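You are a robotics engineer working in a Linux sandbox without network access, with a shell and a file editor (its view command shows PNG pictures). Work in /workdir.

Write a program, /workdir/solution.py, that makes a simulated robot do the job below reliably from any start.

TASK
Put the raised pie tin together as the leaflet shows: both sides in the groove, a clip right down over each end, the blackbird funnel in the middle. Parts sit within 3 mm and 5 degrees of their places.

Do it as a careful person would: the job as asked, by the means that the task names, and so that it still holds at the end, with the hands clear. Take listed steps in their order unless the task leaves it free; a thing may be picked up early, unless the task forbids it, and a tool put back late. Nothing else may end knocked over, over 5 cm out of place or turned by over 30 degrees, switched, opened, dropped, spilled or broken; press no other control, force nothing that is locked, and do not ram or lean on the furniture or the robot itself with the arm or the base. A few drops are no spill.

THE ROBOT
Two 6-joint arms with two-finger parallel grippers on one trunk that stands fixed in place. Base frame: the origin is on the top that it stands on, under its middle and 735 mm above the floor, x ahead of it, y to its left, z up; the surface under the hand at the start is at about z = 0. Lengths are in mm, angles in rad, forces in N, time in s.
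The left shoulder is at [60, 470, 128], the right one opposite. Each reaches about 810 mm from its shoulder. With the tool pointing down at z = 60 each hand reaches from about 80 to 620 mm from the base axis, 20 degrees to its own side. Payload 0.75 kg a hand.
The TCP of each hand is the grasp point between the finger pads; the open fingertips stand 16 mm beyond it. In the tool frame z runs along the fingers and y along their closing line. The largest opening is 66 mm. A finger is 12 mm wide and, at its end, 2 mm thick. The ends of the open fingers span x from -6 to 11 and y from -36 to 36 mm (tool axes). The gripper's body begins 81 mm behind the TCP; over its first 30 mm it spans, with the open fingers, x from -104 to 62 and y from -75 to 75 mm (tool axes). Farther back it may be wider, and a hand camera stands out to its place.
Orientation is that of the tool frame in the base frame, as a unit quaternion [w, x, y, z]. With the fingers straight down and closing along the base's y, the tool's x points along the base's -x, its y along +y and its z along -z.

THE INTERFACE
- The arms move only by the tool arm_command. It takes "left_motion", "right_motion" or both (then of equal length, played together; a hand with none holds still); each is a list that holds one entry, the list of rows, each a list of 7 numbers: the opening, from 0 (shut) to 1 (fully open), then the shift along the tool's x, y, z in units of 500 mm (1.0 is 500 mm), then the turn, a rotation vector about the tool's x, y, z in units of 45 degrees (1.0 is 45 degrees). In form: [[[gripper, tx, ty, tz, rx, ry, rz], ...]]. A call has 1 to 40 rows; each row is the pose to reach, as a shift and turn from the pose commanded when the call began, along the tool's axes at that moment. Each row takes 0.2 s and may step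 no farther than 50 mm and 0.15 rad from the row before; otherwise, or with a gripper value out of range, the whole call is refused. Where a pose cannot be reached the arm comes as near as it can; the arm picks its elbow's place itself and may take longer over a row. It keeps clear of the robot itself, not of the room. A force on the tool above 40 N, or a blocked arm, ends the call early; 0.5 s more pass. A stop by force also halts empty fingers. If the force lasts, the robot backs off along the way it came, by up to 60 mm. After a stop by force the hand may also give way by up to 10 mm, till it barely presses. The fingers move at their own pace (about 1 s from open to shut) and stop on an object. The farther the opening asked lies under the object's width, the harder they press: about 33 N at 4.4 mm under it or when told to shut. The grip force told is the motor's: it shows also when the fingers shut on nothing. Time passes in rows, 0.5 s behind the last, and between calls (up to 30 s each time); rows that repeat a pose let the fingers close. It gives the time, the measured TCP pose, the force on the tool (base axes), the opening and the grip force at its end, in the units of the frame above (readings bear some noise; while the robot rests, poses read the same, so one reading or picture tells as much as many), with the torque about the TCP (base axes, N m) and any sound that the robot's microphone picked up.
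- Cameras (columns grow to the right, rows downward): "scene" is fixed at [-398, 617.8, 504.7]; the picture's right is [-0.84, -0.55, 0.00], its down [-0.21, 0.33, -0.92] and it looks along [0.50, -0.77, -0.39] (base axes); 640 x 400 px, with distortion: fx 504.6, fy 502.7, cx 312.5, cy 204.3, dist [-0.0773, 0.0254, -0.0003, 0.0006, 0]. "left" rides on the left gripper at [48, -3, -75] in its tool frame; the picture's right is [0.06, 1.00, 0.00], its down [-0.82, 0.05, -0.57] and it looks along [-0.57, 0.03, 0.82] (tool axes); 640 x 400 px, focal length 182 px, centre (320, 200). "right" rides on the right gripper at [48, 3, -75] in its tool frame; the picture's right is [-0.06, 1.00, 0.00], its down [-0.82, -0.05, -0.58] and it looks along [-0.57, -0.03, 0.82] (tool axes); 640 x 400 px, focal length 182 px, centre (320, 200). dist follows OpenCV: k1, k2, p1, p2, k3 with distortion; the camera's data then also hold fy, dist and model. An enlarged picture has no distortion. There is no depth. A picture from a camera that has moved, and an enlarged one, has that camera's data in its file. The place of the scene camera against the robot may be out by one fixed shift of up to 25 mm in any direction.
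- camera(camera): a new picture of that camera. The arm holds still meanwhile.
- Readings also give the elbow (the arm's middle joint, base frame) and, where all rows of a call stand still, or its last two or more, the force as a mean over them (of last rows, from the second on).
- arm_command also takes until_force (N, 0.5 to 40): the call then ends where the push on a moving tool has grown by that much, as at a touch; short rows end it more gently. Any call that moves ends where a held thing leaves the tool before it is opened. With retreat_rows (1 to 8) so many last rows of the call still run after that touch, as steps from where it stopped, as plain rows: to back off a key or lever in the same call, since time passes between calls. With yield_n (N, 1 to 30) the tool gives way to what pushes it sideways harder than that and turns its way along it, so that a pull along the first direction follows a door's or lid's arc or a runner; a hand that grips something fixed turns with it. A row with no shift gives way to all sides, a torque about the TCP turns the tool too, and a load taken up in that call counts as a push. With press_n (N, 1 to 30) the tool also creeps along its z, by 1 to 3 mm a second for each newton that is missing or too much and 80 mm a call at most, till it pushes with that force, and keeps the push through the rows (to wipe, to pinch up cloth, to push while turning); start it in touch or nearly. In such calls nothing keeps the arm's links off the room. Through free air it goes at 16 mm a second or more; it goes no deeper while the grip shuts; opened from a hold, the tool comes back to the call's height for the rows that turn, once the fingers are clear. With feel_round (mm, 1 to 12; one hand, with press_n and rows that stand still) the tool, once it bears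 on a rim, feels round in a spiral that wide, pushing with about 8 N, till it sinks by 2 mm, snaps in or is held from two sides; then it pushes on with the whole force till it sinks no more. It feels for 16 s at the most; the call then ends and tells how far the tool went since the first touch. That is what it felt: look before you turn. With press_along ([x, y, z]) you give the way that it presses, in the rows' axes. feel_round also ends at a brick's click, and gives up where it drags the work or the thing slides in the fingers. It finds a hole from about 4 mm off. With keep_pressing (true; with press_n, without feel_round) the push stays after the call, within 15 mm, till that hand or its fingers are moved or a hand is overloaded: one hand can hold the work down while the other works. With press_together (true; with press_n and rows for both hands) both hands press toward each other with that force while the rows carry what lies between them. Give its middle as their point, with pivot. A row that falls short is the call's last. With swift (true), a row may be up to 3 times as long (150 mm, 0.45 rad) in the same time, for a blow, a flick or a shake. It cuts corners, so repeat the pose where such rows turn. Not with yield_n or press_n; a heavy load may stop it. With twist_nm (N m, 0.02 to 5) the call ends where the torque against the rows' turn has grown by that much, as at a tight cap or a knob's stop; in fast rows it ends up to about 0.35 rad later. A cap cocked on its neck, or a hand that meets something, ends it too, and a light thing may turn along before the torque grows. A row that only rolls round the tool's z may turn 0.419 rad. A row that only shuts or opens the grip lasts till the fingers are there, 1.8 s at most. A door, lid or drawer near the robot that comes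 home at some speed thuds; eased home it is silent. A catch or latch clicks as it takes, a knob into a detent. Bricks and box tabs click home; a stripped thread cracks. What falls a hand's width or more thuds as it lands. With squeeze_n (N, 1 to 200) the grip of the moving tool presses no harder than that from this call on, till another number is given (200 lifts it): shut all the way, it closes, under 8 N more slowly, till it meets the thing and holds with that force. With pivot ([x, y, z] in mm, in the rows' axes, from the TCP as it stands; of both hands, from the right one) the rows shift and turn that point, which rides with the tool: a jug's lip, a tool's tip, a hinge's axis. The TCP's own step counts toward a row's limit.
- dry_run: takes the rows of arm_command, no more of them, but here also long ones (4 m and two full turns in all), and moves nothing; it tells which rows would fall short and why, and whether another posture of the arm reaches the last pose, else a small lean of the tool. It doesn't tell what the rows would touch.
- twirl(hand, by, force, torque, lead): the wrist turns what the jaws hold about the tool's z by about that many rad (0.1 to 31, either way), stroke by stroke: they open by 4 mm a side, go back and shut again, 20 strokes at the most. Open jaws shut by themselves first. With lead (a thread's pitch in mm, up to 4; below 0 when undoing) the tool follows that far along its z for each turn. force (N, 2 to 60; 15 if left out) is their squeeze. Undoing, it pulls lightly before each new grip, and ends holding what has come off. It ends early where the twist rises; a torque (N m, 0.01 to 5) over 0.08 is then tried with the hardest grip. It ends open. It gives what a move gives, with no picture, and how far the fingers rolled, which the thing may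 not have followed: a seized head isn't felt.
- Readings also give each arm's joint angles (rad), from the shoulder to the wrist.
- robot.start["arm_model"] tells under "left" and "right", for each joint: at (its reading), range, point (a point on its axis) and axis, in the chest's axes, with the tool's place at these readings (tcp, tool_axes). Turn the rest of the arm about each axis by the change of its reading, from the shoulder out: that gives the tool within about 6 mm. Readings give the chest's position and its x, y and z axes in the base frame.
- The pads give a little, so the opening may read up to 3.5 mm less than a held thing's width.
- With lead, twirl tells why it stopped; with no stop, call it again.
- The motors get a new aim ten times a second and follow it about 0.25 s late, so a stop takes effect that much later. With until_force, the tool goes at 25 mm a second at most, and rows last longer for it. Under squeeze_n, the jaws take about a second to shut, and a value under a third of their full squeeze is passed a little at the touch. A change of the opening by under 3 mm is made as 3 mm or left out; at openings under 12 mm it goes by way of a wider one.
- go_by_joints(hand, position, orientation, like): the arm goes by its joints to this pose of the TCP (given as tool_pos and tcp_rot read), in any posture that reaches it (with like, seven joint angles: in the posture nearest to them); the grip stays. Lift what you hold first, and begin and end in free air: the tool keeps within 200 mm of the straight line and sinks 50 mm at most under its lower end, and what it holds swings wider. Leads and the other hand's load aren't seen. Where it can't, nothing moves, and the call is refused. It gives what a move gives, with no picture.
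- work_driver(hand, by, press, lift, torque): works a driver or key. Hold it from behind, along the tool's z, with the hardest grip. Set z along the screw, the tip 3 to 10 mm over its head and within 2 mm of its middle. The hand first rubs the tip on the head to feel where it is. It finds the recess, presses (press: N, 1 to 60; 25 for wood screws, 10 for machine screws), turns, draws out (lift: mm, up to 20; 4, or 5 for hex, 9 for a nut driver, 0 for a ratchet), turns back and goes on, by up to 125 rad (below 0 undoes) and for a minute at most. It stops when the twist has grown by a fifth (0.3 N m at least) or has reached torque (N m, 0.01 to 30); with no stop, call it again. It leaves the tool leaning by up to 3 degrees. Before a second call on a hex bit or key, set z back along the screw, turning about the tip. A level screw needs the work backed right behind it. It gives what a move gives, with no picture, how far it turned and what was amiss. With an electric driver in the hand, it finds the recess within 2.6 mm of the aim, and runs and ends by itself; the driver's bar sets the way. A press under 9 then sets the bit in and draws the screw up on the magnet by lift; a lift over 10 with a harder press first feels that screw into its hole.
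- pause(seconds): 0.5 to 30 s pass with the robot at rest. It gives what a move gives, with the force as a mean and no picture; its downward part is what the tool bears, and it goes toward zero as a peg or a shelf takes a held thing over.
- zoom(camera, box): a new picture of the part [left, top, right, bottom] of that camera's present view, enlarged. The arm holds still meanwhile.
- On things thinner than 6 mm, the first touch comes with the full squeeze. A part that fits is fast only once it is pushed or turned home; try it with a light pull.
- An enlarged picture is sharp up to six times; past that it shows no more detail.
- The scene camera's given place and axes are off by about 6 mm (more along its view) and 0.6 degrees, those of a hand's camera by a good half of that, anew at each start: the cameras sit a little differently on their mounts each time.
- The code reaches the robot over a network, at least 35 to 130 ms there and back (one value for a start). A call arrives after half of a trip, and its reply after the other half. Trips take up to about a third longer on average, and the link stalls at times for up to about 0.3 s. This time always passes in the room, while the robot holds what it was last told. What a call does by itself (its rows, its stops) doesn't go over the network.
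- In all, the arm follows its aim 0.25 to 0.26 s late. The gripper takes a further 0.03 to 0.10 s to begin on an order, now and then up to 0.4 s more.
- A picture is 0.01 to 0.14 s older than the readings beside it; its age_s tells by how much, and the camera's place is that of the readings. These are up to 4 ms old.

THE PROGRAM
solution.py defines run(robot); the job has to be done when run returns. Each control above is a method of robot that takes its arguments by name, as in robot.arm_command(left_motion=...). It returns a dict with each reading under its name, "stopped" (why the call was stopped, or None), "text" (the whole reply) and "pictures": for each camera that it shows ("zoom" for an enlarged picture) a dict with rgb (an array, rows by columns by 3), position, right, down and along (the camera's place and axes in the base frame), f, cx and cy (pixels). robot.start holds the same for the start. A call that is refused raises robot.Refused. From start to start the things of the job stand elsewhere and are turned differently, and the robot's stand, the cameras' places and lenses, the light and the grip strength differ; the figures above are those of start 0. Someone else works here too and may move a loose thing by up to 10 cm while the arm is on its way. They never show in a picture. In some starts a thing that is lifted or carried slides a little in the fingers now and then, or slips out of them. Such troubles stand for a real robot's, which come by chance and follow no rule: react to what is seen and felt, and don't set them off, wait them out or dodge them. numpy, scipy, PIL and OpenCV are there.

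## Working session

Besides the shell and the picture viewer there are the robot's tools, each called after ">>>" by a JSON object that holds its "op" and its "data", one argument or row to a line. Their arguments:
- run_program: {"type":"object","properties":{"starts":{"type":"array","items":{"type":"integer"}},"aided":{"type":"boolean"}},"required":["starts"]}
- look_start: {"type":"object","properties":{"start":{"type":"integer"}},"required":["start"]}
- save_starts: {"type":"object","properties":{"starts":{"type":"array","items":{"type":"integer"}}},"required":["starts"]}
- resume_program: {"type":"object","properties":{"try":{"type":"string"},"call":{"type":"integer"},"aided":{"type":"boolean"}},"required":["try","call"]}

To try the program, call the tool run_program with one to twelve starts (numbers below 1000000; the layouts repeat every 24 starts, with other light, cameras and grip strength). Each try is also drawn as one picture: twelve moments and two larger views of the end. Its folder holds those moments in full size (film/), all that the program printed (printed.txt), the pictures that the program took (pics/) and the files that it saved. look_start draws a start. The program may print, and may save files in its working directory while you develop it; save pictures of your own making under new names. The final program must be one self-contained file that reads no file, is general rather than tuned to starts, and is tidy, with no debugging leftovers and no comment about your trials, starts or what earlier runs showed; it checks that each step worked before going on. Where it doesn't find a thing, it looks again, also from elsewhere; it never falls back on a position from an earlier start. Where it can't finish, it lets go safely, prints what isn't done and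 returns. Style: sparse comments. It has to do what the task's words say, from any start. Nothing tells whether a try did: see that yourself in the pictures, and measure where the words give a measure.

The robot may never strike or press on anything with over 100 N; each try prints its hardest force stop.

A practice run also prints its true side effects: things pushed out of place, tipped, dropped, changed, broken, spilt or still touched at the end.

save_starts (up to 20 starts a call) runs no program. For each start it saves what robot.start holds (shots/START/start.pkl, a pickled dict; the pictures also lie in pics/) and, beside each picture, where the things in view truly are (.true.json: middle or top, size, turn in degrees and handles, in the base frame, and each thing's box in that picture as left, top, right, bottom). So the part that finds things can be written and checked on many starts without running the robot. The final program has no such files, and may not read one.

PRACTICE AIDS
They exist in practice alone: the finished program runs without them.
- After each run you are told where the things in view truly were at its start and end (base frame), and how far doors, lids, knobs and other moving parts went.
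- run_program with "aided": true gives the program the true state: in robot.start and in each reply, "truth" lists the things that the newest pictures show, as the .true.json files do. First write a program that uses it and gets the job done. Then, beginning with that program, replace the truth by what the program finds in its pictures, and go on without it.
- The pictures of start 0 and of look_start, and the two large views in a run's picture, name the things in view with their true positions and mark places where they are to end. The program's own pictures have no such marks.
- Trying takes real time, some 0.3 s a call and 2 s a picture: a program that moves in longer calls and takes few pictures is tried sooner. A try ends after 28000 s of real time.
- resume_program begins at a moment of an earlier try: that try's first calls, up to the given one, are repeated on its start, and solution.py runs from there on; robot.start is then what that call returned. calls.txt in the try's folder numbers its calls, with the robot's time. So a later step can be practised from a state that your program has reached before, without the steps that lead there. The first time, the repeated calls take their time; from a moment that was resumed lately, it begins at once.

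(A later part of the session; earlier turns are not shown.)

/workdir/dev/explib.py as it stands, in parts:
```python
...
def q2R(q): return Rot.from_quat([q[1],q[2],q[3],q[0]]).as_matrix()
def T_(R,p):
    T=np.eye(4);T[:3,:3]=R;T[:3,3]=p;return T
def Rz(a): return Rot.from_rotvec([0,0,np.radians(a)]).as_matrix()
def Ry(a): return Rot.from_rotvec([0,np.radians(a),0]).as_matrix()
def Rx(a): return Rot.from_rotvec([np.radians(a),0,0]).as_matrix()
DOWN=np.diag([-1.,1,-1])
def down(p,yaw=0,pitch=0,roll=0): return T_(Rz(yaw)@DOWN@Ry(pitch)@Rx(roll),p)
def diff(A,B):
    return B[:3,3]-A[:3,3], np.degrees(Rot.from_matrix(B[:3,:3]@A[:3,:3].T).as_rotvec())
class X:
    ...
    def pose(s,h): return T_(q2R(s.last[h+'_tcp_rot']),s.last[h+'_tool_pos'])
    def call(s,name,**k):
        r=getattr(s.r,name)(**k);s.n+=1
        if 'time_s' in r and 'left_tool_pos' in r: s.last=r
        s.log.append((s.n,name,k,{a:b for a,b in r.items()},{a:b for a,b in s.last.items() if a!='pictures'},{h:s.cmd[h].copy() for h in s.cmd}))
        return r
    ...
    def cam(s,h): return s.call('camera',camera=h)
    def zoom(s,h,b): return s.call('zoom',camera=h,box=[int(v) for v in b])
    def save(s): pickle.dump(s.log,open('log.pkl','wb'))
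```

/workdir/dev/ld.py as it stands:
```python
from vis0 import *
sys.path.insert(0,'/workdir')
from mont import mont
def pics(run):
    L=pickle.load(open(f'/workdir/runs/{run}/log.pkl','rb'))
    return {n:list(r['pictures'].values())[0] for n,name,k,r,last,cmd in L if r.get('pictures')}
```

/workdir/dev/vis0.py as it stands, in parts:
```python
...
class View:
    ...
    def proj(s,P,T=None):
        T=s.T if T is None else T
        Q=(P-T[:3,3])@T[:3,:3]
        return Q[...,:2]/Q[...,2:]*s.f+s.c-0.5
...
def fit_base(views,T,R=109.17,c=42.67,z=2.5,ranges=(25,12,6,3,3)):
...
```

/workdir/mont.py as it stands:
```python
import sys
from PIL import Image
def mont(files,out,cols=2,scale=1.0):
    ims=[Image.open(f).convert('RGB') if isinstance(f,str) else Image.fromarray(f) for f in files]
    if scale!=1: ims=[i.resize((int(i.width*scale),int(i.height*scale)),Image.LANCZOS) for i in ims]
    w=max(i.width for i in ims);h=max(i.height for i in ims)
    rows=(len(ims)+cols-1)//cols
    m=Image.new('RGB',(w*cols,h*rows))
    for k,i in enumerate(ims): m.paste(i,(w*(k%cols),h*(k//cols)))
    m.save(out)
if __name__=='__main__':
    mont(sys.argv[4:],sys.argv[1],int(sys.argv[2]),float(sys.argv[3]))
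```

View /workdir/pics/a.png

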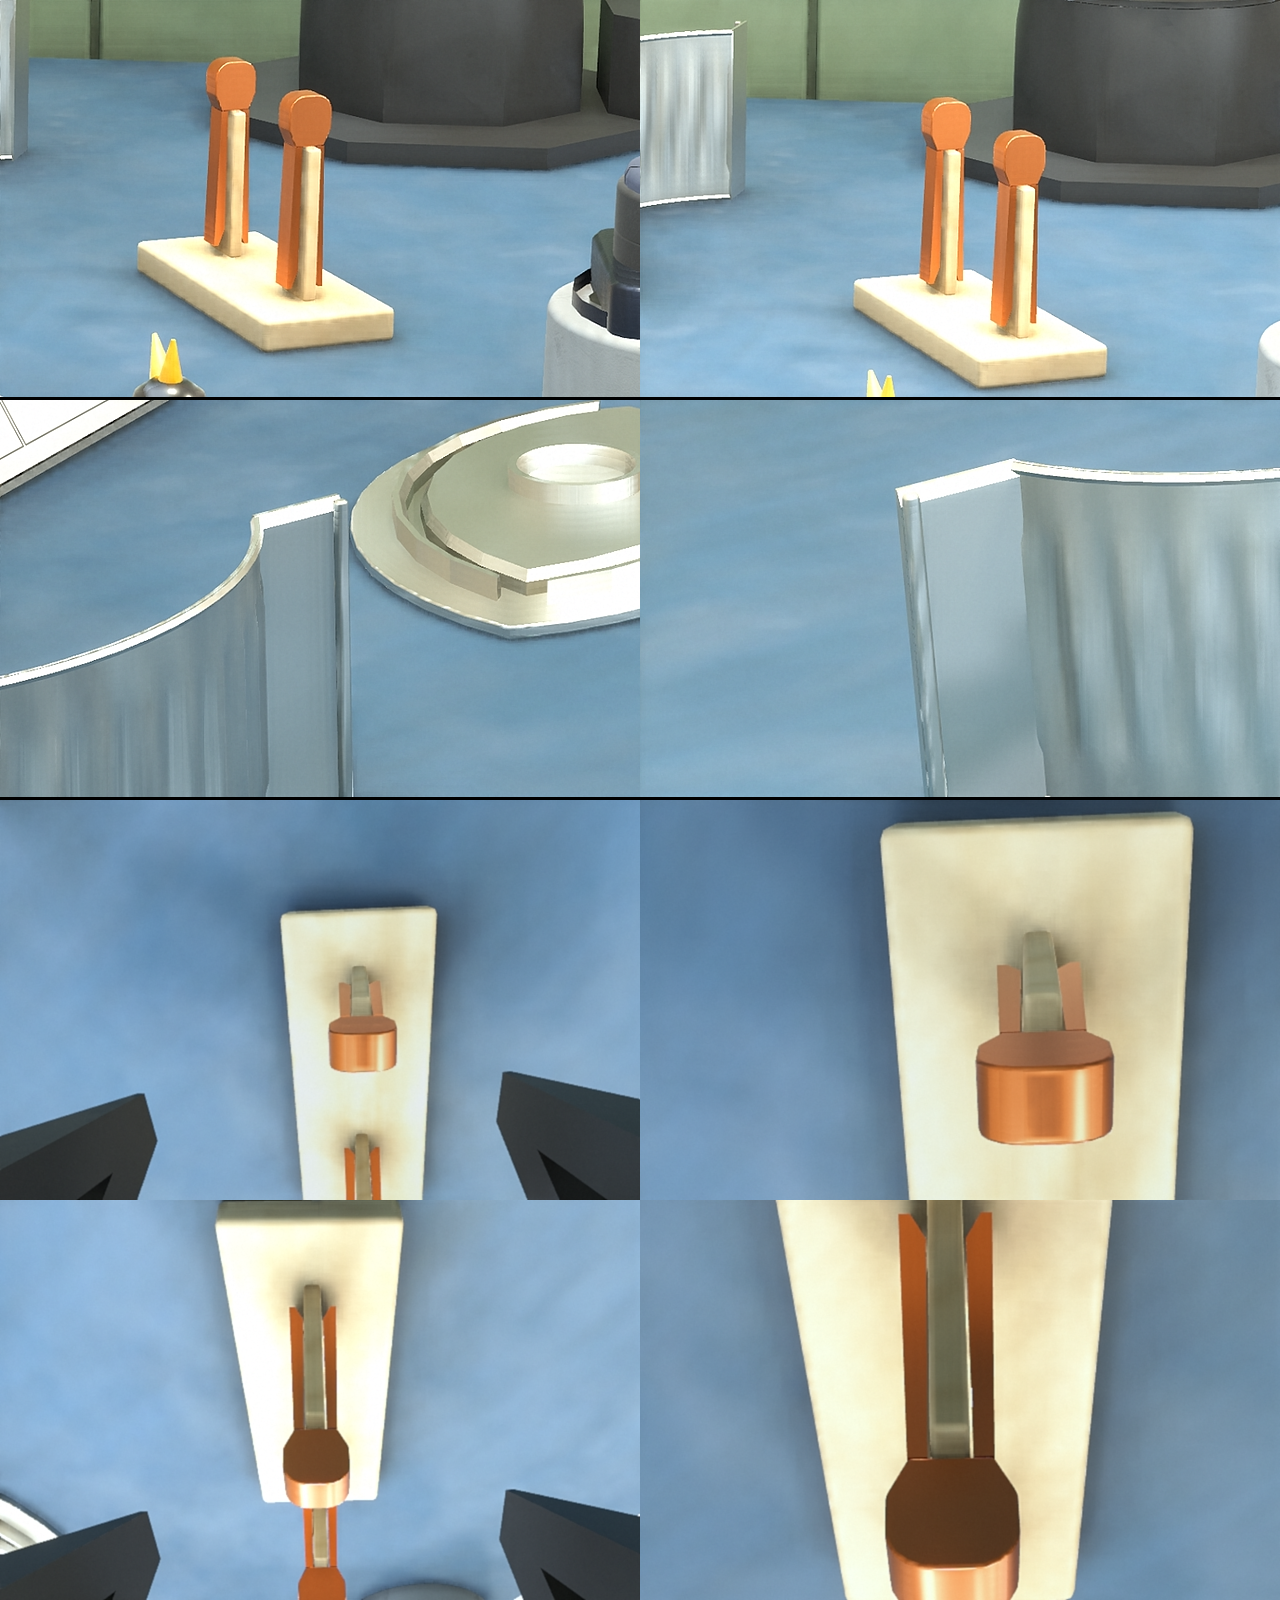

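View /workdir/pics/b.png

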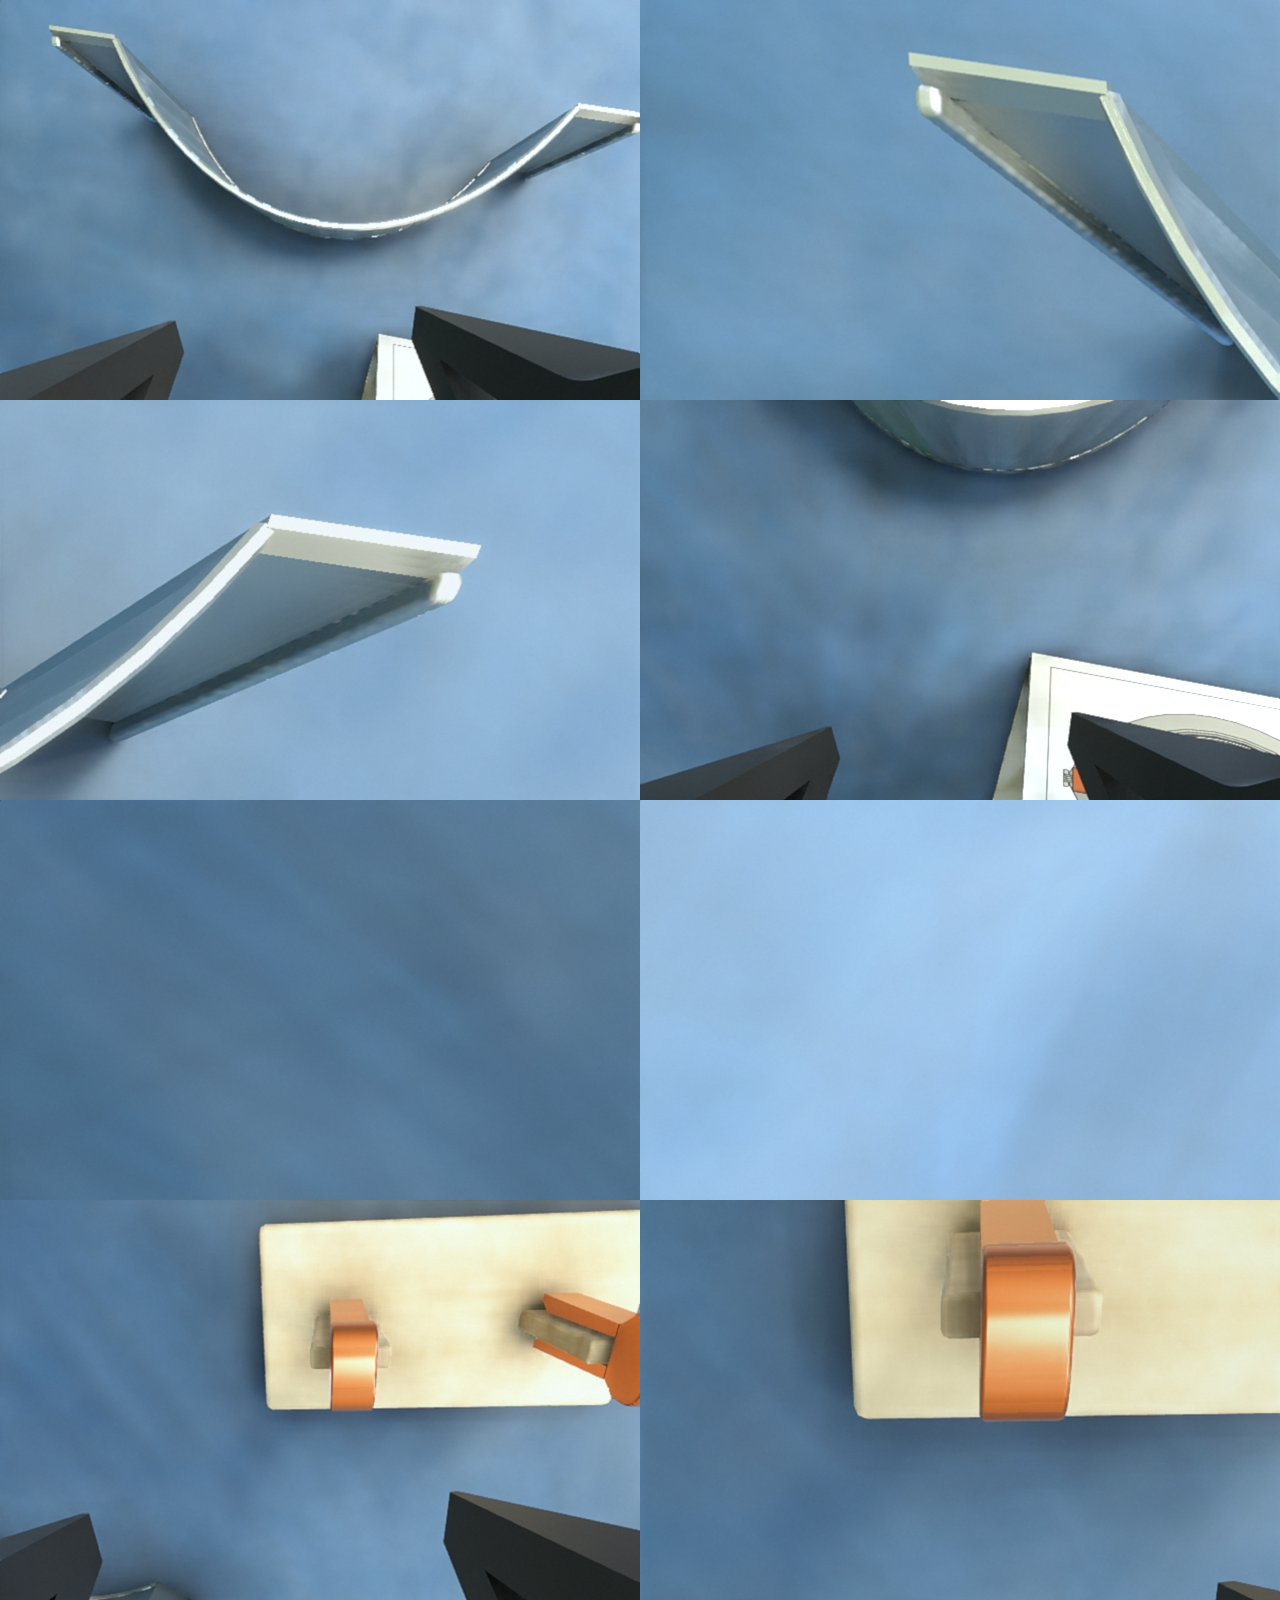

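```bash
cd /workdir
cat > dev/kin.py <<'E'
from vis0 import *
SG={'left':-1,'right':1}
SH={'left':np.array([60,470,128.]),'right':np.array([60,-470,128.])}
L1,L2,L3,BEND=np.hypot(300,60),300.,200.,np.arctan2(60,300)
LO=np.array([-3.054,-1.815,0.035,-3.054,-1.833,-3.054]);HI=np.array([3.054,1.222,3.107,3.054,2.199,3.054])
def rz(a): c,s=np.cos(a),np.sin(a);return np.array([[c,-s,0],[s,c,0],[0,0,1]])
def ry(a): c,s=np.cos(a),np.sin(a);return np.array([[c,0,s],[0,1,0],[-s,0,c]])
def fk(h,q):
    A=rz(q[0]);B=A@ry(q[1]+q[2]);R=B@rz(q[3])@ry(q[4])@rz(q[5])
    return T_(R,SH[h]+L1*(A@ry(q[1]+BEND))[:,2]+L2*B[:,2]+L3*R[:,2])
def ik(h,T):
    w=T[:3,3]-L3*T[:3,2]-SH[h];r=np.hypot(*w[:2]);d=np.linalg.norm(w)
    if d>L1+L2-.1: return None
    a=np.arctan2(r,w[2]);q2=a-np.arccos((L1**2+d*d-L2**2)/(2*L1*d))-BEND
    f=a+np.arccos((L2**2+d*d-L1**2)/(2*L2*d));q1=np.arctan2(w[1],w[0])
    M=(rz(q1)@ry(f)).T@T[:3,:3]
    return np.array([q1,q2,f-q2,np.arctan2(M[1,2],M[0,2]),np.arccos(M[2,2]),np.arctan2(M[2,1],-M[2,0])])
def qread(h,r): 
    q=np.array(r[h+'_joint angles'])[[0,1,3,4,5,6]];q[[0,3,5]]*=SG[h];return q
def tool(h,r): return T_(q2R(r[h+'_tcp_rot']),r[h+'_tool_pos'])
def gojoint(x,h,q1,step=0.09,hold=0,**k):
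    q0=ik(h,x.cmd[h]);n=int(np.ceil(max(abs(q1-q0).max()/step,np.linalg.norm(fk(h,q1)[:3,3]-x.cmd[h][:3,3])/30,1)))
    while True:
        Ts=[fk(h,q0+(q1-q0)*i/n) for i in range(n+1)]
        if all(np.linalg.norm(diff(a,b)[0])<45 and np.linalg.norm(diff(a,b)[1])<8 for a,b in zip(Ts,Ts[1:])): break
        n+=1
    Ts=Ts[1:]+[Ts[-1]]*hold
    while Ts:
        I=np.linalg.inv(x.cmd[h]);part,Ts=Ts[:15],Ts[15:]
        rows=[[x.g[h],*((I@T)[:3,3]/500),*(Rot.from_matrix((I@T)[:3,:3]).as_rotvec()/(np.pi/4))] for T in part]
        x.cmd[h]=part[-1]
        r=x.call('arm_command',**{h+'_motion':[[[float(v) for v in r] for r in rows]]},**k)
    return r
E
cat > solution.py <<'E'
import sys; sys.path.insert(0,'/workdir/dev')
from kin import *
def run(robot):
    x=X(robot);rng=np.random.default_rng(1)
    th=robot.start['truth']
    b=np.array([t for t in th if t['name']=='pie tin base'][0]['centre'])
    for h in SG: print(h,ik(h,x.pose(h))-qread(h,x.last))
    home={h:ik(h,down([260,-SG[h]*430,250],SG[h]*11)) for h in SG}
    for h in SG: gojoint(x,h,home[h])
    for h in SG:
        n=0
        while n<14:
            az=np.degrees(np.arctan2(*(b-SH[h])[1::-1]))
            R=Rz(az)@Ry(rng.uniform(-35,5))@Rx(rng.uniform(-15,15))@Rz(rng.uniform(-100,100))@DOWN
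            d=R@np.array([rng.uniform(-.25,-.1),rng.uniform(-.4,.4),1]);cam=b-d*rng.uniform(200,290)/-d[2]
            T=T_(R,cam-R@[48,0,-75]);q=ik(h,T)
            if q is None or q[2]<.45 or q[4]>2.1 or q[4]<.4 or T[2,3]<135 or T[0,3]>270 or np.hypot(*T[:2,3])<170 or T[0,3]<130: continue
            n+=1
            r=gojoint(x,h,q); q1=qread(h,r)
            r=x.call('pause',seconds=1.0)
            print(h,T[:3,3],q,1000*(q-qread(h,r)),'creep',1000*(qread(h,r)-q1),r['stopped'])
            v=View(x.cam(h)['pictures'][h]);uv=v.proj(b)+[0,-10];w=280
            l=np.clip(uv[0]-w/2,0,640-w);t=np.clip(uv[1]-w*.3125,0,400-w*.625)
            x.zoom(h,[l,t,l+w,t+w*.625])
        gojoint(x,h,home[h])
    x.save()
E
```

```text
(no output)
```

>>> {"op": "run_program", "data": {
  "starts": [17,9,2],
  "aided": true
}}

```text
start 17: the program ran to its end; ended at 156 s after 126 calls; force stops 0; side effects: none; picture: runs/007_start17/film.png
truly, at the start (base frame, mm): pie tin base middle [253.0, 63.0, 9.0], turned 88.0 degrees; fluted tin side middle [333.0, 355.0, 38.0], turned 47.0 degrees; fluted tin side middle [283.0, -280.0, 38.0], turned -100.0 degrees; copper clip middle [124.0, -118.0, 50.0], turned -64.0 degrees; copper clip middle [150.0, -172.0, 50.0], turned -64.0 degrees; blackbird pie funnel middle [158.0, 238.0, 46.0], turned 21.0 degrees; leaflet middle [495.0, -67.0, 133.0], turned -103.0 degrees; clip holder middle [137.0, -145.0, 33.0], turned -64.0 degrees
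truly, at the end (base frame, mm): pie tin base middle [253.0, 63.0, 9.0], turned 88.0 degrees; fluted tin side middle [333.0, 355.0, 38.0], turned 47.0 degrees; fluted tin side middle [283.0, -280.0, 38.0], turned -100.0 degrees; copper clip middle [124.0, -118.0, 50.0], turned -64.0 degrees; copper clip middle [150.0, -172.0, 50.0], turned -64.0 degrees; blackbird pie funnel middle [158.0, 238.0, 46.0], turned 21.0 degrees; clip holder middle [137.0, -145.0, 33.0], turned -64.0 degrees
72] creep [ 0.  0.  0.  6. -5. -5.] None
left [148.84 158.29 204.8 ] [-1.43 -0.42  2.16  0.28  0.92 -0.01] [ -5.53   4.49  -9.07 -14.23   7.99   8.5 ] creep [-3. -4.  5.  7. -3.  0.] None
left [247.22  51.47 154.9 ] [-1.18  0.35  1.33  0.07  1.45 -1.14] [  6.6   12.63 -15.91  -5.16   7.43  -3.71] creep [ 0.  1. -4. -2.  2.  0.] None
left [241.72  96.81 186.24] [-1.02  0.12  1.58 -0.21  1.35  0.59] [ 2.4  -5.65 -3.7   0.97  4.35 -2.6 ] creep [ 0. -1.  2. -2.  0.  1.] None
right [262.3   12.38 182.44] [ 1.1   0.46  1.09  0.2   1.41 -0.95] [ -2.97   1.15 -13.53  14.24   1.72  -8.29] creep [ 0.  3. -8.  0.  2. -2.] None
right [197.84 -14.72 245.36] [ 1.32  0.08  1.49 -0.11  1.1   1.07] [  0.83 -25.23   8.38  11.75 -10.1   -3.19] creep [ 0. -2.  1.  0.  0.  3.] None
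right [233.62  12.79 228.86] [ 1.18  0.45  0.95  0.11  1.57 -0.11] [-10.53  -8.32   4.94  15.22  -6.27  -6.25] creep [ 0.  0. -3.  2.  0. -2.] None
right [185.87 -87.36 162.13] [ 1.26 -0.05  1.89 -0.01  0.96  1.73] [  2.76 -19.93   8.87  14.23  -3.72   0.1 ] creep [ 0. -2.  2. -2. -2.  2.] None
right [267.52  19.96 174.86] [1.1  0.38 1.27 0.19 1.16 1.46] [-4.25 -1.76 -6.21 14.06 -0.25 -3.85] creep [ 0.  2. -7.  2.  2. -2.] None
right [249.14 -59.87 221.2 ] [ 1.2  -0.02  1.71 -0.17  0.93 -0.14] [  3.07 -17.85   3.38  12.97  -4.32 -14.46] creep [ 2.  0.  0. -2. -2.  0.] None
right [243.61  29.22 162.61] [1.21 0.28 1.49 0.01 0.86 1.23] [  1.77  -1.4  -11.16  22.58  -3.86  -5.07] creep [0. 2. 0. 0. 0. 2.] None
right [229.55  26.29 174.86] [ 1.28  0.24  1.52 -0.13  0.86  1.56] [  2.35 -29.12   9.73  19.22  -4.59  -5.4 ] creep [ 0.  0.  0. -2.  0.  3.] None
right [213.78  39.09 150.67] [ 1.38  0.37  1.39 -0.32  1.03 -0.53] [ 5.83 -5.94 -6.66 11.97 -4.68 -5.43] creep [ 0.  0.  0.  0.  0. -4.] None
right [258.99  95.96 146.51] [1.2  0.7  0.81 0.11 1.32 1.15] [ -6.17 -11.2    7.34  15.07 -11.73   5.54] creep [ 0.  0. -5.  2.  3.  0.] None
right [198.8   29.23 165.16] [ 1.34  0.26  1.5  -0.12  0.93  0.3 ] [  6.   -30.54  10.8   11.03  -9.02  -4.42] creep [ 0.  0.  2. -2.  0. -2.] None
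right [226.74  18.19 177.45] [ 1.33  0.57  0.92 -0.23  1.64  1.51] [ 0.83 -9.72 -0.57 11.68 -5.89  8.22] creep [ 0.  2. -4. -1.  4.  0.] None
right [217.03   6.12 172.82] [ 1.29  0.17  1.62 -0.12  0.83  0.7 ] [-10.29 -24.43   3.55  19.32  -3.   -12.47] creep [-1. -2.  2.  4. -3. -7.] None
right [235.34 -41.75 214.21] [1.15 0.24 1.31 0.07 1.43 1.55] [-10.38  -3.19  -5.8   12.84  -2.03  -2.23] creep [ 0.  5. -7.  2.  7.  8.] None

start 9: the program ran to its end; ended at 161 s after 128 calls; force stops 0; side effects: none; picture: runs/007_start9/film.png
truly, at the start (base frame, mm): pie tin base middle [228.0, -79.0, 9.0], turned 162.0 degrees; fluted tin side middle [138.0, 211.0, 38.0], turned -93.0 degrees; fluted tin side middle [316.0, -317.0, 38.0], turned 113.0 degrees; copper clip middle [66.0, -236.0, 50.0], turned -124.0 degrees; copper clip middle [32.0, -286.0, 50.0], turned -124.0 degrees; blackbird pie funnel middle [90.0, 73.0, 46.0], turned 0.0 degrees
truly, at the end (base frame, mm): pie tin base middle [228.0, -79.0, 9.0], turned 162.0 degrees; fluted tin side middle [138.0, 211.0, 38.0], turned -93.0 degrees; fluted tin side middle [316.0, -317.0, 38.0], turned 113.0 degrees; copper clip middle [66.0, -236.0, 50.0], turned -124.0 degrees; copper clip middle [32.0, -286.0, 50.0], turned -124.0 degrees; blackbird pie funnel middle [90.0, 73.0, 46.0], turned 0.0 degrees; clip holder middle [49.0, -261.0, 33.0], turned -124.0 degrees
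.11 182.44] [-1.4   0.49  1.04  0.2   1.43 -0.94] [ -2.33 -41.06  10.11 -14.67  -9.49  -2.45] creep [ 0.  0.  2.  0. -1. -4.] None
left [183.95 -62.99 155.39] [-1.41  0.52  1.1   0.19  1.3   0.53] [ -3.57 -14.4    5.1  -18.7  -11.07   6.5 ] creep [0. 0. 2. 0. 0. 1.] None
left [225.41  16.27 245.36] [-1.18  0.11  1.45 -0.11  1.11  1.07] [ 13.84 -23.51  -4.61 -26.95   1.93  16.94] creep [ 2. -2.  3. -2. -1.  1.] None
right [ 205.72 -127.99  228.86] [ 1.11 -0.07  1.67  0.11  1.38 -0.15] [ -6.63  -5.34 -12.29  19.08   4.01 -18.65] creep [ 0.  0. -2.  0. -2.  0.] None
right [ 152.21 -225.18  162.13] [ 1.22 -0.52  2.32 -0.02  1.    1.75] [  2.38 -13.2    3.5   15.54  -3.69   2.46] creep [0. 0. 0. 0. 0. 1.] None
right [227.58  -0.33 165.1 ] [ 1.24  0.44  1.17 -0.04  1.45  1.1 ] [  1.81  -8.76 -12.23  15.    -0.26  -6.23] creep [ 2.  5. -7. -1.  7. -4.] None
right [251.19  -5.35 184.58] [ 1.23  0.62  0.79 -0.12  1.82 -1.19] [ -8.34  -9.3  -10.98  18.4   -1.7   -5.57] creep [-1.  2. -2. -1.  2. -2.] None
right [ 239.98 -122.82  174.86] [ 0.99 -0.09  1.9   0.23  1.01  1.37] [ -8.5  -19.68   5.38  19.1   -4.65   0.55] creep [-2.  0.  2.  0.  2.  2.] None
right [ 216.97 -201.44  221.2 ] [ 1.12 -0.49  2.16 -0.15  0.96 -0.17] [ -3.01 -10.47   3.2   21.84  -4.63 -19.31] creep [ 2.  0.  0. -2.  0. -1.] None
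right [ 240.93 -229.75  228.83] [ 0.6  -0.44  2.12  0.55  1.17 -0.91] [-11.71   3.4  -10.37  18.26   7.09  -9.42] creep [ 0.  0. -2.  3.  0. -2.] None
right [ 216.66 -112.17  162.61] [ 1.15 -0.16  2.06  0.02  0.74  1.22] [ 4.23 -3.83 -8.81 17.08 -6.71 -3.09] creep [ 0.  0. -2.  0.  0.  0.] None
right [ 202.45 -114.28  174.86] [ 1.25 -0.21  2.07 -0.17  0.76  1.61] [  6.32 -19.27  -1.39  14.79   1.95   1.96] creep [0. 0. 0. 0. 0. 2.] None
right [ 187.46 -100.58  150.67] [ 1.39 -0.07  1.99 -0.38  0.91 -0.39] [  3.46  -4.71 -18.11  20.53   3.01 -13.8 ] creep [ 0.  0. -2. -2.  1. -2.] None
right [235.9  -46.44 146.51] [1.13 0.16 1.67 0.13 1.   1.1 ] [ -7.64  -6.68 -11.06  17.59   1.38  -2.41] creep [-2.  0.  0.  7. -3.  0.] None
right [ 171.92 -109.55  165.16] [ 1.33 -0.18  2.06 -0.16  0.83  0.39] [  0.23 -20.74   3.17  19.05  -7.81 -18.29] creep [ 2. -1.  3. -2.  0.  0.] None
right [ 199.16 -122.2   177.45] [ 1.31  0.06  1.69 -0.24  1.4   1.61] [-7.82 -7.66 -9.89 14.7   0.65 -0.71] creep [ 0.  2. -3.  0.  3.  1.] None
right [ 188.77 -133.68  172.82] [ 1.27 -0.28  2.14 -0.16  0.77  0.76] [-12.5  -17.19   0.18  26.73  -4.48 -22.54] creep [  0.  -4.   3.   4.  -1. -12.] None

start 2: the program ran to its end; ended at 159 s after 128 calls; force stops 0; side effects: none; picture: runs/007_start2/film.png
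truly, at the start (base frame, mm): pie tin base middle [252.0, -57.0, 9.0], turned -27.0 degrees; fluted tin side middle [182.0, 149.0, 38.0], turned -6.0 degrees; fluted tin side middle [255.0, -292.0, 38.0], turned 35.0 degrees; copper clip middle [46.0, -173.0, 50.0], turned -119.0 degrees; blackbird pie funnel middle [47.0, 225.0, 46.0], turned 107.0 degrees; clip holder middle [60.0, -147.0, 33.0], turned -119.0 degrees; leaflet middle [517.0, -13.0, 133.0], turned -84.0 degrees
truly, at the end (base frame, mm): pie tin base middle [252.0, -57.0, 9.0], turned -27.0 degrees; fluted tin side middle [182.0, 149.0, 38.0], turned -6.0 degrees; fluted tin side middle [255.0, -292.0, 38.0], turned 35.0 degrees; copper clip middle [46.0, -173.0, 50.0], turned -119.0 degrees; blackbird pie funnel middle [47.0, 225.0, 46.0], turned 107.0 degrees; clip holder middle [60.0, -147.0, 33.0], turned -119.0 degrees
 0.  0.  0.  0.  2.] None
left [244.42  38.   245.36] [-1.12  0.06  1.51 -0.11  1.1   1.07] [ 15.53 -24.42   4.06 -26.32  -4.39  18.18] creep [ 0. -2.  2. -3. -2.  2.] None
left [234.64  -6.05 228.86] [-1.26  0.42  1.    0.11  1.56 -0.12] [ -1.83  -7.83  -9.8  -15.68  -1.86  -3.55] creep [ 0.  0.  0.  2. -2. -5.] None
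left [206.98 101.39 162.13] [-1.19 -0.06  1.91 -0.01  0.95  1.73] [  9.59 -19.91  -0.31 -24.06   2.44  12.88] creep [ 1.  0.  1. -2.  0.  5.] None
right [253.89  21.65 165.1 ] [ 1.21  0.57  0.95 -0.04  1.54  1.09] [ -2.09 -14.38  12.09  10.63 -21.19   3.12] creep [ 0.  2. -1.  0.  0.  2.] None
right [ 262.69 -101.15  174.86] [0.98 0.01 1.79 0.22 1.02 1.39] [ -5.48 -21.63  12.75  16.85 -11.6   -0.32] creep [ 0. -3.  7.  0. -2.  0.] None
right [ 237.39 -179.06  221.2 ] [ 1.1  -0.39  2.08 -0.16  0.93 -0.16] [ -0.88 -12.2    4.24  15.7   -2.81 -21.86] creep [ 0. -3.  5.  0. -3. -1.] None
right [ 260.5  -208.07  228.83] [ 0.64 -0.36  2.05  0.53  1.12 -0.86] [ -9.14   4.52 -10.34  13.98   6.93 -15.78] creep [0. 0. 0. 1. 0. 0.] None
right [239.69 -89.83 162.61] [ 1.12 -0.07  1.96  0.02  0.75  1.22] [ 3.05 -3.36 -5.5  14.09 -3.5  -2.25] creep [ 2.  2. -4. -5.  0.  5.] None
right [225.43 -91.51 174.86] [ 1.21 -0.11  1.97 -0.16  0.77  1.6 ] [  4.84 -16.86   4.47  14.11  -0.66  -1.03] creep [ 0. -2.  2. -1.  0.  2.] None
right [210.84 -77.39 150.67] [ 1.34  0.02  1.88 -0.37  0.91 -0.42] [  4.21  -4.28  -7.09  13.89  -9.04 -15.47] creep [ 0.  0.  0.  0.  0. -1.] None
right [260.86 -24.69 146.51] [1.1  0.26 1.53 0.12 1.04 1.11] [-6.57 -4.57 -0.4  11.68 -9.01  1.22] creep [ 0.  1. -4.  4.  3.  2.] None
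right [195.04 -85.89 165.16] [ 1.29 -0.09  1.96 -0.15  0.83  0.37] [  1.35 -22.9   10.06  16.8   -9.92 -14.51] creep [ 0.  0.  2.  0. -3. -4.] None
right [221.91 -99.33 177.45] [ 1.27  0.15  1.56 -0.23  1.43  1.6 ] [-8.16 -3.22 -6.86  9.69 -1.16  0.65] creep [ 0.  1. -2. -1.  3.  2.] None
right [ 211.18 -110.51  172.82] [ 1.23 -0.18  2.05 -0.15  0.77  0.75] [ -6.12 -14.89   2.3   18.22  -2.36 -15.74] creep [-2. -2.  2.  0. -1. -2.] None
right [262.79 -50.78 139.1 ] [1.09 0.42 1.29 0.06 1.48 1.29] [-6.56 -1.8  -8.53 13.74  3.94  1.81] creep [ 0.  2. -3.  0.  2.  2.] None
right [ 225.23 -159.8   214.21] [ 1.04 -0.13  1.78  0.08  1.33  1.52] [ -6.54 -14.39   3.74   7.44  -1.15   4.61] creep [ 0. -2.  2.  0. -2.  5.] None
right [242.34   3.02 220.17] [1.16 0.43 1.   0.1  1.57 1.2 ] [  0.74  -7.77  -1.59  14.8   -6.78 -10.73] creep [ 0.  2. -1.  0.  2. -2.] None
```

```bash
cd /workdir/dev; cat > a2.py <<'E'
from kin import *
from scipy.optimize import least_squares
def grav(h,q):
    # unit gravity torques about each joint from point masses: elbow, wrist, hand
    A=rz(q[0]);B=A@ry(q[1]+q[2]);C=B@rz(q[3]);R=C@ry(q[4])@rz(q[5])
    e=L1*(A@ry(q[1]+BEND))[:,2];w=e+L2*B[:,2]
    ax=[np.array([0,0,1.]),A[:,1],A[:,1],B[:,2],C[:,1],R[:,2]];o=[e*0,e*0,e,w,w,w]
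    out=[]
    for P,n in ((e,2),(w,3),(w+100*R[:,2],6),(w+100*R[:,2]-50*R[:,0],6)):
        out.append([np.cross(P-o[j],[0,0,-1.])@ax[j]/1000 if j<n else 0 for j in range(6)])
    return np.array(out).T
if __name__=='__main__':
  for run in ('007_start17','007_start9','007_start2'):
    L=pickle.load(open(f'/workdir/runs/{run}/log.pkl','rb'))
    st=pickle.load(open(f'/workdir/shots/{run.split("start")[1]}/start.pkl','rb'))
    for h in SG:
        T0=tool(h,st);D=[];prev=None
        for i,(n,name,k,r,last,cmd) in enumerate(L):
            if name=='camera' and k['camera']==h:
                D.append((cmd[h],ik(h,tool(h,last)),last))
        Tc=[d[0] for d in D];qm=np.array([d[1] for d in D]);qc=np.array([ik(h,T) for T in Tc])
        s=np.sign(np.diff(qc,axis=0))*(abs(np.diff(qc,axis=0))>.03);G=np.array([grav(h,q) for q in qm])[1:]
        def res(x):
            E=T0@ex(x[:6])@np.linalg.inv(T0)
            e=np.array([ik(h,E@T) for T in Tc])[1:]-qm[1:]
            g=G@np.array([.7,.7,.6,.3])
            return ((e-s*x[6:12]-g*x[12:18])*abs(s)).ravel()*1000
        sol=least_squares(lambda x:np.r_[res(x),x[12:18]*3],np.zeros(18),loss='soft_l1',x_scale=[1]*3+[.003]*15)
        x=sol.x;Ti=T0@ex(x[:6])
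        print(run,h,'cmd0-read',diff(T0,Ti)[0],'vs DOWN',diff(down([0,0,0]),Ti)[1],'\n   band',1000*x[6:12],'sag',1000*x[12:],'rms',res(x).reshape(-1,6).std(0))
        dq=np.array([qread(h,d[2])-d[1] for d in D]);print('   ik-vs-read',1000*dq.mean(0),1000*dq.std(0))
E
python3 a2.py
```

```text
007_start17 left cmd0-read [-0.27  1.15  9.19] vs DOWN [ 0.1   0.01 -0.35] 
   band [5.21 9.71 8.24 1.46 0.46 4.56] sag [   0.    -16.87  -13.71 -137.98  -35.97 -487.3 ] rms [3.03 3.4  4.27 4.28 3.43 4.79]
   ik-vs-read [ 0.03  1.74 -1.5  -0.13  0.29  0.91] [0.98 1.02 1.23 1.18 1.09 0.69]
007_start17 right cmd0-read [0.21 0.05 5.64] vs DOWN [-0.01  0.19  0.02] 
   band [ 6.8  12.42  9.38  3.83  2.42  4.06] sag [   0.    -21.14  -20.32   65.76   35.69 -191.27] rms [1.45 2.24 2.96 2.54 2.35 3.57]
   ik-vs-read [-0.03  2.21 -2.1   0.78  0.14 -1.64] [0.6  0.9  1.96 1.45 1.77 1.16]
007_start9 left cmd0-read [1.37 0.26 7.74] vs DOWN [-0.43 -0.26 -0.03] 
   band [ 6.59 13.45  7.61  2.45  1.85  5.84] sag [  -0.    -33.61  -13.07 -154.21 -153.66 -558.02] rms [1.38 2.71 5.97 2.26 5.24 3.76]
   ik-vs-read [ 0.34  2.06 -1.84 -0.45  0.19  1.32] [0.69 0.81 1.08 1.32 1.43 1.59]
007_start9 right cmd0-read [-0.53 -0.04  5.01] vs DOWN [-0.17  0.09  0.05] 
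   band [6.23 8.04 8.31 1.04 2.74 6.98] sag [  0.   -22.4  -17.77 -83.09 -25.8  222.16] rms [0.93 2.58 2.01 1.88 1.98 3.19]
   ik-vs-read [-0.62  2.17 -1.9   0.97  0.27 -1.9 ] [1.09 0.64 0.94 1.51 1.   1.78]
007_start2 left cmd0-read [ 0.28  1.78 11.11] vs DOWN [-0.04 -0.03 -0.02] 
   band [ 7.74 14.22  8.82  2.62  4.69  4.93] sag [  0.   -30.42 -37.46 -78.32 382.65 196.25] rms [1.32 1.76 3.26 1.83 3.37 2.59]
   ik-vs-read [ 0.01  2.06 -2.21 -0.14  0.31  1.03] [0.87 1.06 1.59 1.07 1.88 1.21]
007_start2 right cmd0-read [0.49 0.52 2.7 ] vs DOWN [-0.47  0.26  0.08] 
   band [ 4.3   6.98  6.31  1.23 -0.39  7.16] sag [ -0.    -9.29 -14.44  13.28 -87.07 285.62] rms [1.66 2.74 3.14 1.93 4.41 2.12]
   ik-vs-read [-0.55  2.   -1.67  0.51 -0.03 -0.9 ] [0.98 0.99 1.01 1.55 1.5  1.51]
```

```bash
cd /workdir/dev; cat > a3.py <<'E'
from a2 import *
import matplotlib
E
python3 a3.py 2>&1 | tail -1; python3 - <<'E'
import sys; sys.path.insert(0,'/workdir/dev')
from a2 import *
for s in (0,17,9,2,1,4):
  st=pickle.load(open(f'/workdir/shots/{s}/start.pkl','rb'))
  for h in SG:
    m=st['arm_model'][h];P=np.array(m['point']);t=np.array(m['tcp'])
    e=P[3]-P[1]
    print(s,h,np.linalg.norm(P[3]-P[1]).round(2),np.linalg.norm(P[5]-P[3]).round(2),np.linalg.norm(t-P[5]).round(2),(np.arccos(e[2]/np.linalg.norm(e))-abs(m['at'][1]+BEND)).round(4), diff(down([0,0,0]),tool(h,st))[1],st[h+'_tool_pos'])
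run='007_start9';h='right'
L=pickle.load(open(f'/workdir/runs/{run}/log.pkl','rb'))
st=pickle.load(open(f'/workdir/shots/9/start.pkl','rb'))
T0=tool(h,st);E=T_(DOWN,T0[:3,3]+[0,0,2])@np.linalg.inv(T0)
prev=None
for i,(n,name,k,r,last,cmd) in enumerate(L):
    if name=='camera' and k['camera']==h:
        qc=ik(h,E@cmd[h]);qm=ik(h,tool(h,last))
        if prev is not None: print(np.sign(qc-prev).astype(int),np.round(1000*(qc-qm)).astype(int),(grav(h,qm)@np.array([.7,.7,.6,.3]))[1:3], last[h+'_contact_force'],last[h+'_moment'])
        prev=qc
E
```

```text
ModuleNotFoundError: No module named 'matplotlib'
0 left 305.92 299.96 199.76 -0.0016 [ 1.15  0.57 -0.46] [287.4, -4.3, 206.2]
0 right 305.9 300.02 199.73 0.0015 [-0.46  0.92  0.23] [282.4, -374.2, 239.0]
17 left 305.92 299.96 199.75 -0.0016 [ 1.15  0.8  -0.34] [350.6, 32.9, 206.5]
17 right 305.92 300.02 199.84 -0.0016 [-0.34  1.03  0.11] [334.4, -337.0, 232.4]
9 left 305.91 299.98 199.74 -0.0013 [0.11 1.15 0.  ] [394.3, 469.8, 201.8]
9 right 305.93 300.01 199.74 0.0016 [-0.11  1.15  0.  ] [331.9, -476.2, 319.6]
2 left 305.9 299.96 199.74 -0.0015 [0.11 1.15 0.  ] [394.7, 468.4, 225.8]
2 right 305.93 300.01 199.73 0.0015 [-0.34  0.92  0.23] [303.1, -356.2, 232.5]
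1 left 305.91 300.04 199.74 -0.0014 [ 0.11  1.15 -0.23] [396.0, 469.1, 261.7]
1 right 305.91 300.05 199.73 0.0016 [-0.23  0.92  0.  ] [338.1, -447.2, 268.6]
4 left 305.84 300.06 199.76 -0.0014 [ 1.26  0.57 -0.46] [287.5, 8.6, 206.8]
4 right 305.89 299.97 199.73 -0.0014 [0.   1.03 0.23] [394.6, -470.7, 202.0]
[ 1 -1  1 -1 -1  1] [  4 -11   7  -6 -18  11] [0.28 0.49] [2.8, 1.7, 1.9] [-0.07, 0.01, 0.06]
[ 1  1 -1 -1  1 -1] [  3  -8 -12  -3  -8  -6] [0.91 0.49] [-3.0, -6.8, -2.2] [0.09, 0.0, -0.09]
[-1  1 -1 -1  1 -1] [ -7  -8 -12   1  -8  -7] [0.99 0.47] [-4.0, -9.3, -3.8] [0.08, 0.01, -0.03]
[-1 -1  1  1 -1  1] [ -7 -20   6   3 -16   4] [0.58 0.49] [1.9, 4.4, -0.7] [0.03, -0.09, 0.07]
[ 1 -1  1 -1 -1 -1] [  4 -10   6  -3 -17  -9] [0.34 0.53] [2.4, 2.5, 1.4] [-0.03, 0.1, -0.09]
[-1  1 -1  1  1 -1] [ -8   0 -10  10 -10 -13] [0.34 0.51] [-4.4, -1.8, -3.0] [-0.04, -0.05, -0.07]
[ 1  1 -1 -1 -1  1] [  3  -3  -9  -1 -19   1] [0.52 0.5 ] [-1.2, -4.4, -1.6] [-0.11, 0.02, 0.03]
[ 1 -1  1 -1  1  1] [  5 -16  -1  -9  -8  13] [0.5 0.5] [1.8, 4.5, -0.1] [0.07, 0.0, 0.04]
[ 1  1 -1 -1  1 -1] [  3  -1 -16  -5  -4  -4] [0.58 0.49] [-1.0, -4.6, -1.8] [0.1, 0.08, -0.06]
[-1  1 -1  1  1  1] [ -8  -5 -15   0  -6  -1] [0.74 0.49] [-1.5, -3.2, 0.0] [-0.07, -0.01, 0.08]
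[ 1 -1  1 -1 -1 -1] [  2 -17   4  -7 -17  -6] [0.53 0.5 ] [1.9, 4.6, 0.2] [-0.07, 0.08, -0.05]
[-1  1 -1 -1  1  1] [-6 -7 -8 -5 -8  6] [0.65 0.47] [-1.8, -5.0, -1.4] [0.06, 0.05, 0.1]
[-1 -1  1  1 -1 -1] [-10 -14   2   1 -15  -9] [0.46 0.51] [0.0, 4.2, 1.2] [-0.02, 0.01, -0.07]
```

```bash
cd /workdir/dev; cat > a4.py <<'E'
from a2 import *
out={}
for run,Tb in (('007_start17',T_(Rz(88),[253,63,0])),('007_start9',T_(Rz(162),[228,-79,0])),('007_start2',T_(Rz(-27),[252,-57,0]))):
    L=pickle.load(open(f'/workdir/runs/{run}/log.pkl','rb'));D=[];prev={}
    for i,(n,name,k,r,last,cmd) in enumerate(L):
        if name=='camera':
            h=k['camera'];z=View(L[i+1][3]['pictures']['zoom'])
            q=ik(h,tool(h,last));ax=rz(q[0])[:,1]
            E0=T_(Rot.from_rotvec(ax*.05).as_matrix(),[0,0,0]);c=T_(np.eye(3),tool(h,last)[:3,3])
            T0=np.linalg.inv(c@E0@np.linalg.inv(c))@Tb
            T,res,obs=fit_base([z],T0,ranges=(12,6,3,2,2))
            true=Tb@np.linalg.inv(T)@z.T
            qc=ik(h,cmd[h]);s=np.sign(qc-prev[h]) if h in prev else np.zeros(6);prev[h]=qc
            D.append(dict(h=h,q=q,s=s,read=z.T,true=true,tool=tool(h,last),n=len(res),med=np.median(abs(res)),T=T,v=z,obs=obs))
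    out[run]=(Tb,D)
    print(run,[d['n'] for d in D],np.round([d['med'] for d in D],2))
pickle.dump(out,open('cal.pkl','wb'))
for d in out['007_start9'][1][::2]:
    E=d['true']@np.linalg.inv(d['read']);dp,dr=diff(d['tool'],E@d['tool']);A=rz(d['q'][0])
    print(d['h'],d['q'],A.T@dp,A.T@dr)
E
python3 a4.py
```

```text
007_start17 [105, 111, 86, 119, 88, 89, 0, 102, 120, 106, 116, 120, 90, 98, 108, 120, 120, 120, 75, 99, 100, 99, 110, 92, 108, 79, 120, 107] [0.2  0.16 0.18 0.12 0.12 0.15  nan 0.17 0.15 0.17 0.15 0.11 0.15 0.16 0.21 0.12 0.13 0.17 0.2  0.14 0.18 0.15 0.22 0.18 0.17 0.13 0.21 0.17]
007_start9 [0, 0, 1, 0, 0, 0, 0, 0, 0, 0, 0, 0, 0, 3, 0, 0, 0, 0, 0, 0, 0, 0, 0, 2, 0, 0, 0, 0] [nan nan  0. nan nan nan nan nan nan nan nan nan nan  0. nan nan nan nan nan nan nan nan nan  0. nan nan nan nan]
007_start2 [68, 76, 56, 0, 53, 88, 65, 88, 60, 93, 88, 61, 73, 83, 54, 45, 35, 44, 46, 50, 1, 35, 52, 63, 53, 57, 35, 40] [0.29 0.11 0.16  nan 0.12 0.15 0.18 0.11 0.16 0.19 0.25 0.15 0.12 0.17 0.19 0.14 0.12 0.17 0.2  0.15 0.   0.11 0.13 0.13 0.11 0.17 0.11 0.15]
left [-1.46  0.71  0.76  0.3   1.5   1.04] [ 5.57 -4.63  0.26] [1.29 0.57 0.92]
left [-1.17 -0.01  1.64 -0.17  1.1  -0.68] [ 144.68   44.76 -231.68] [ 51.87  10.83 150.79]
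left [-1.17  0.54  0.9  -0.12  1.53 -1.08] [  21.24   15.53 -167.58] [ -82.65   17.93 -141.95]
left [-1.13  0.45  1.18 -0.3   1.11 -0.95] [  85.89   11.22 -143.56] [  6.5  -32.13 -36.19]
left [-1.2  -0.12  1.89  0.07  0.93 -1.03] [ 257.29   29.32 -177.72] [ 18.18 -15.22 -33.24]
left [-1.19  0.64  0.83 -0.18  1.6   0.5 ] [ 64.78 108.3  -80.43] [-108.55   32.81   80.29]
left [-1.41  0.53  1.09  0.21  1.31  0.52] [  6.46  27.13 -73.26] [-15.21 -19.59  28.43]
right [ 1.12 -0.07  1.68  0.09  1.38 -0.13] [ 0. -0.  0.] [-0.    2.86  0.  ]
right [ 1.24  0.44  1.18 -0.05  1.45  1.11] [ 0. -0.  0.] [-0.    2.86  0.  ]
right [ 1.   -0.07  1.89  0.21  1.02  1.37] [ 3.14 -0.35  3.36] [-1.34  2.26  1.13]
right [ 0.61 -0.45  2.13  0.53  1.16 -0.9 ] [-0. -0. -0.] [0.   2.86 0.  ]
right [ 1.25 -0.19  2.08 -0.19  0.76  1.62] [ 128.04 -107.64 -206.75] [ 38.42 -43.3   23.14]
right [1.14 0.17 1.68 0.11 1.   1.1 ] [-0. -0. -0.] [-0.    2.86 -0.  ]
right [ 1.32  0.06  1.7  -0.25  1.4   1.62] [ 105.22 -172.94  -97.38] [ 42.03 112.37 -42.4 ]
numpy/_core/fromnumeric.py:3860: RuntimeWarning: Mean of empty slice.
  return _methods._mean(a, axis=axis, dtype=dtype,
numpy/_core/_methods.py:144: RuntimeWarning: invalid value encountered in scalar divide
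  ret = ret.dtype.type(ret / rcount)
```

```bash
cd /workdir/dev; python3 -c "
from ld import *
o=pickle.load(open('cal.pkl','rb'))
ims=[o[r][1][i]['v'].rgb for r in o for i in (1,3,6,20)]
mont(ims,'/workdir/pics/a.png',4,.6)
for i in ims: print(np.median(i.reshape(-1,3),0))
"
```

```text
[ 80. 105. 128.]
[ 92. 120. 148.]
[ 85. 110. 136.]
[ 73.  96. 117.]
[ 81.  99. 110.]
[ 89. 109. 123.]
[73. 88. 99.]
[ 96. 111. 123.]
[ 77.  98. 117.]
[ 72.  92. 108.]
[ 69.  87. 104.]
[59. 72. 84.]
```

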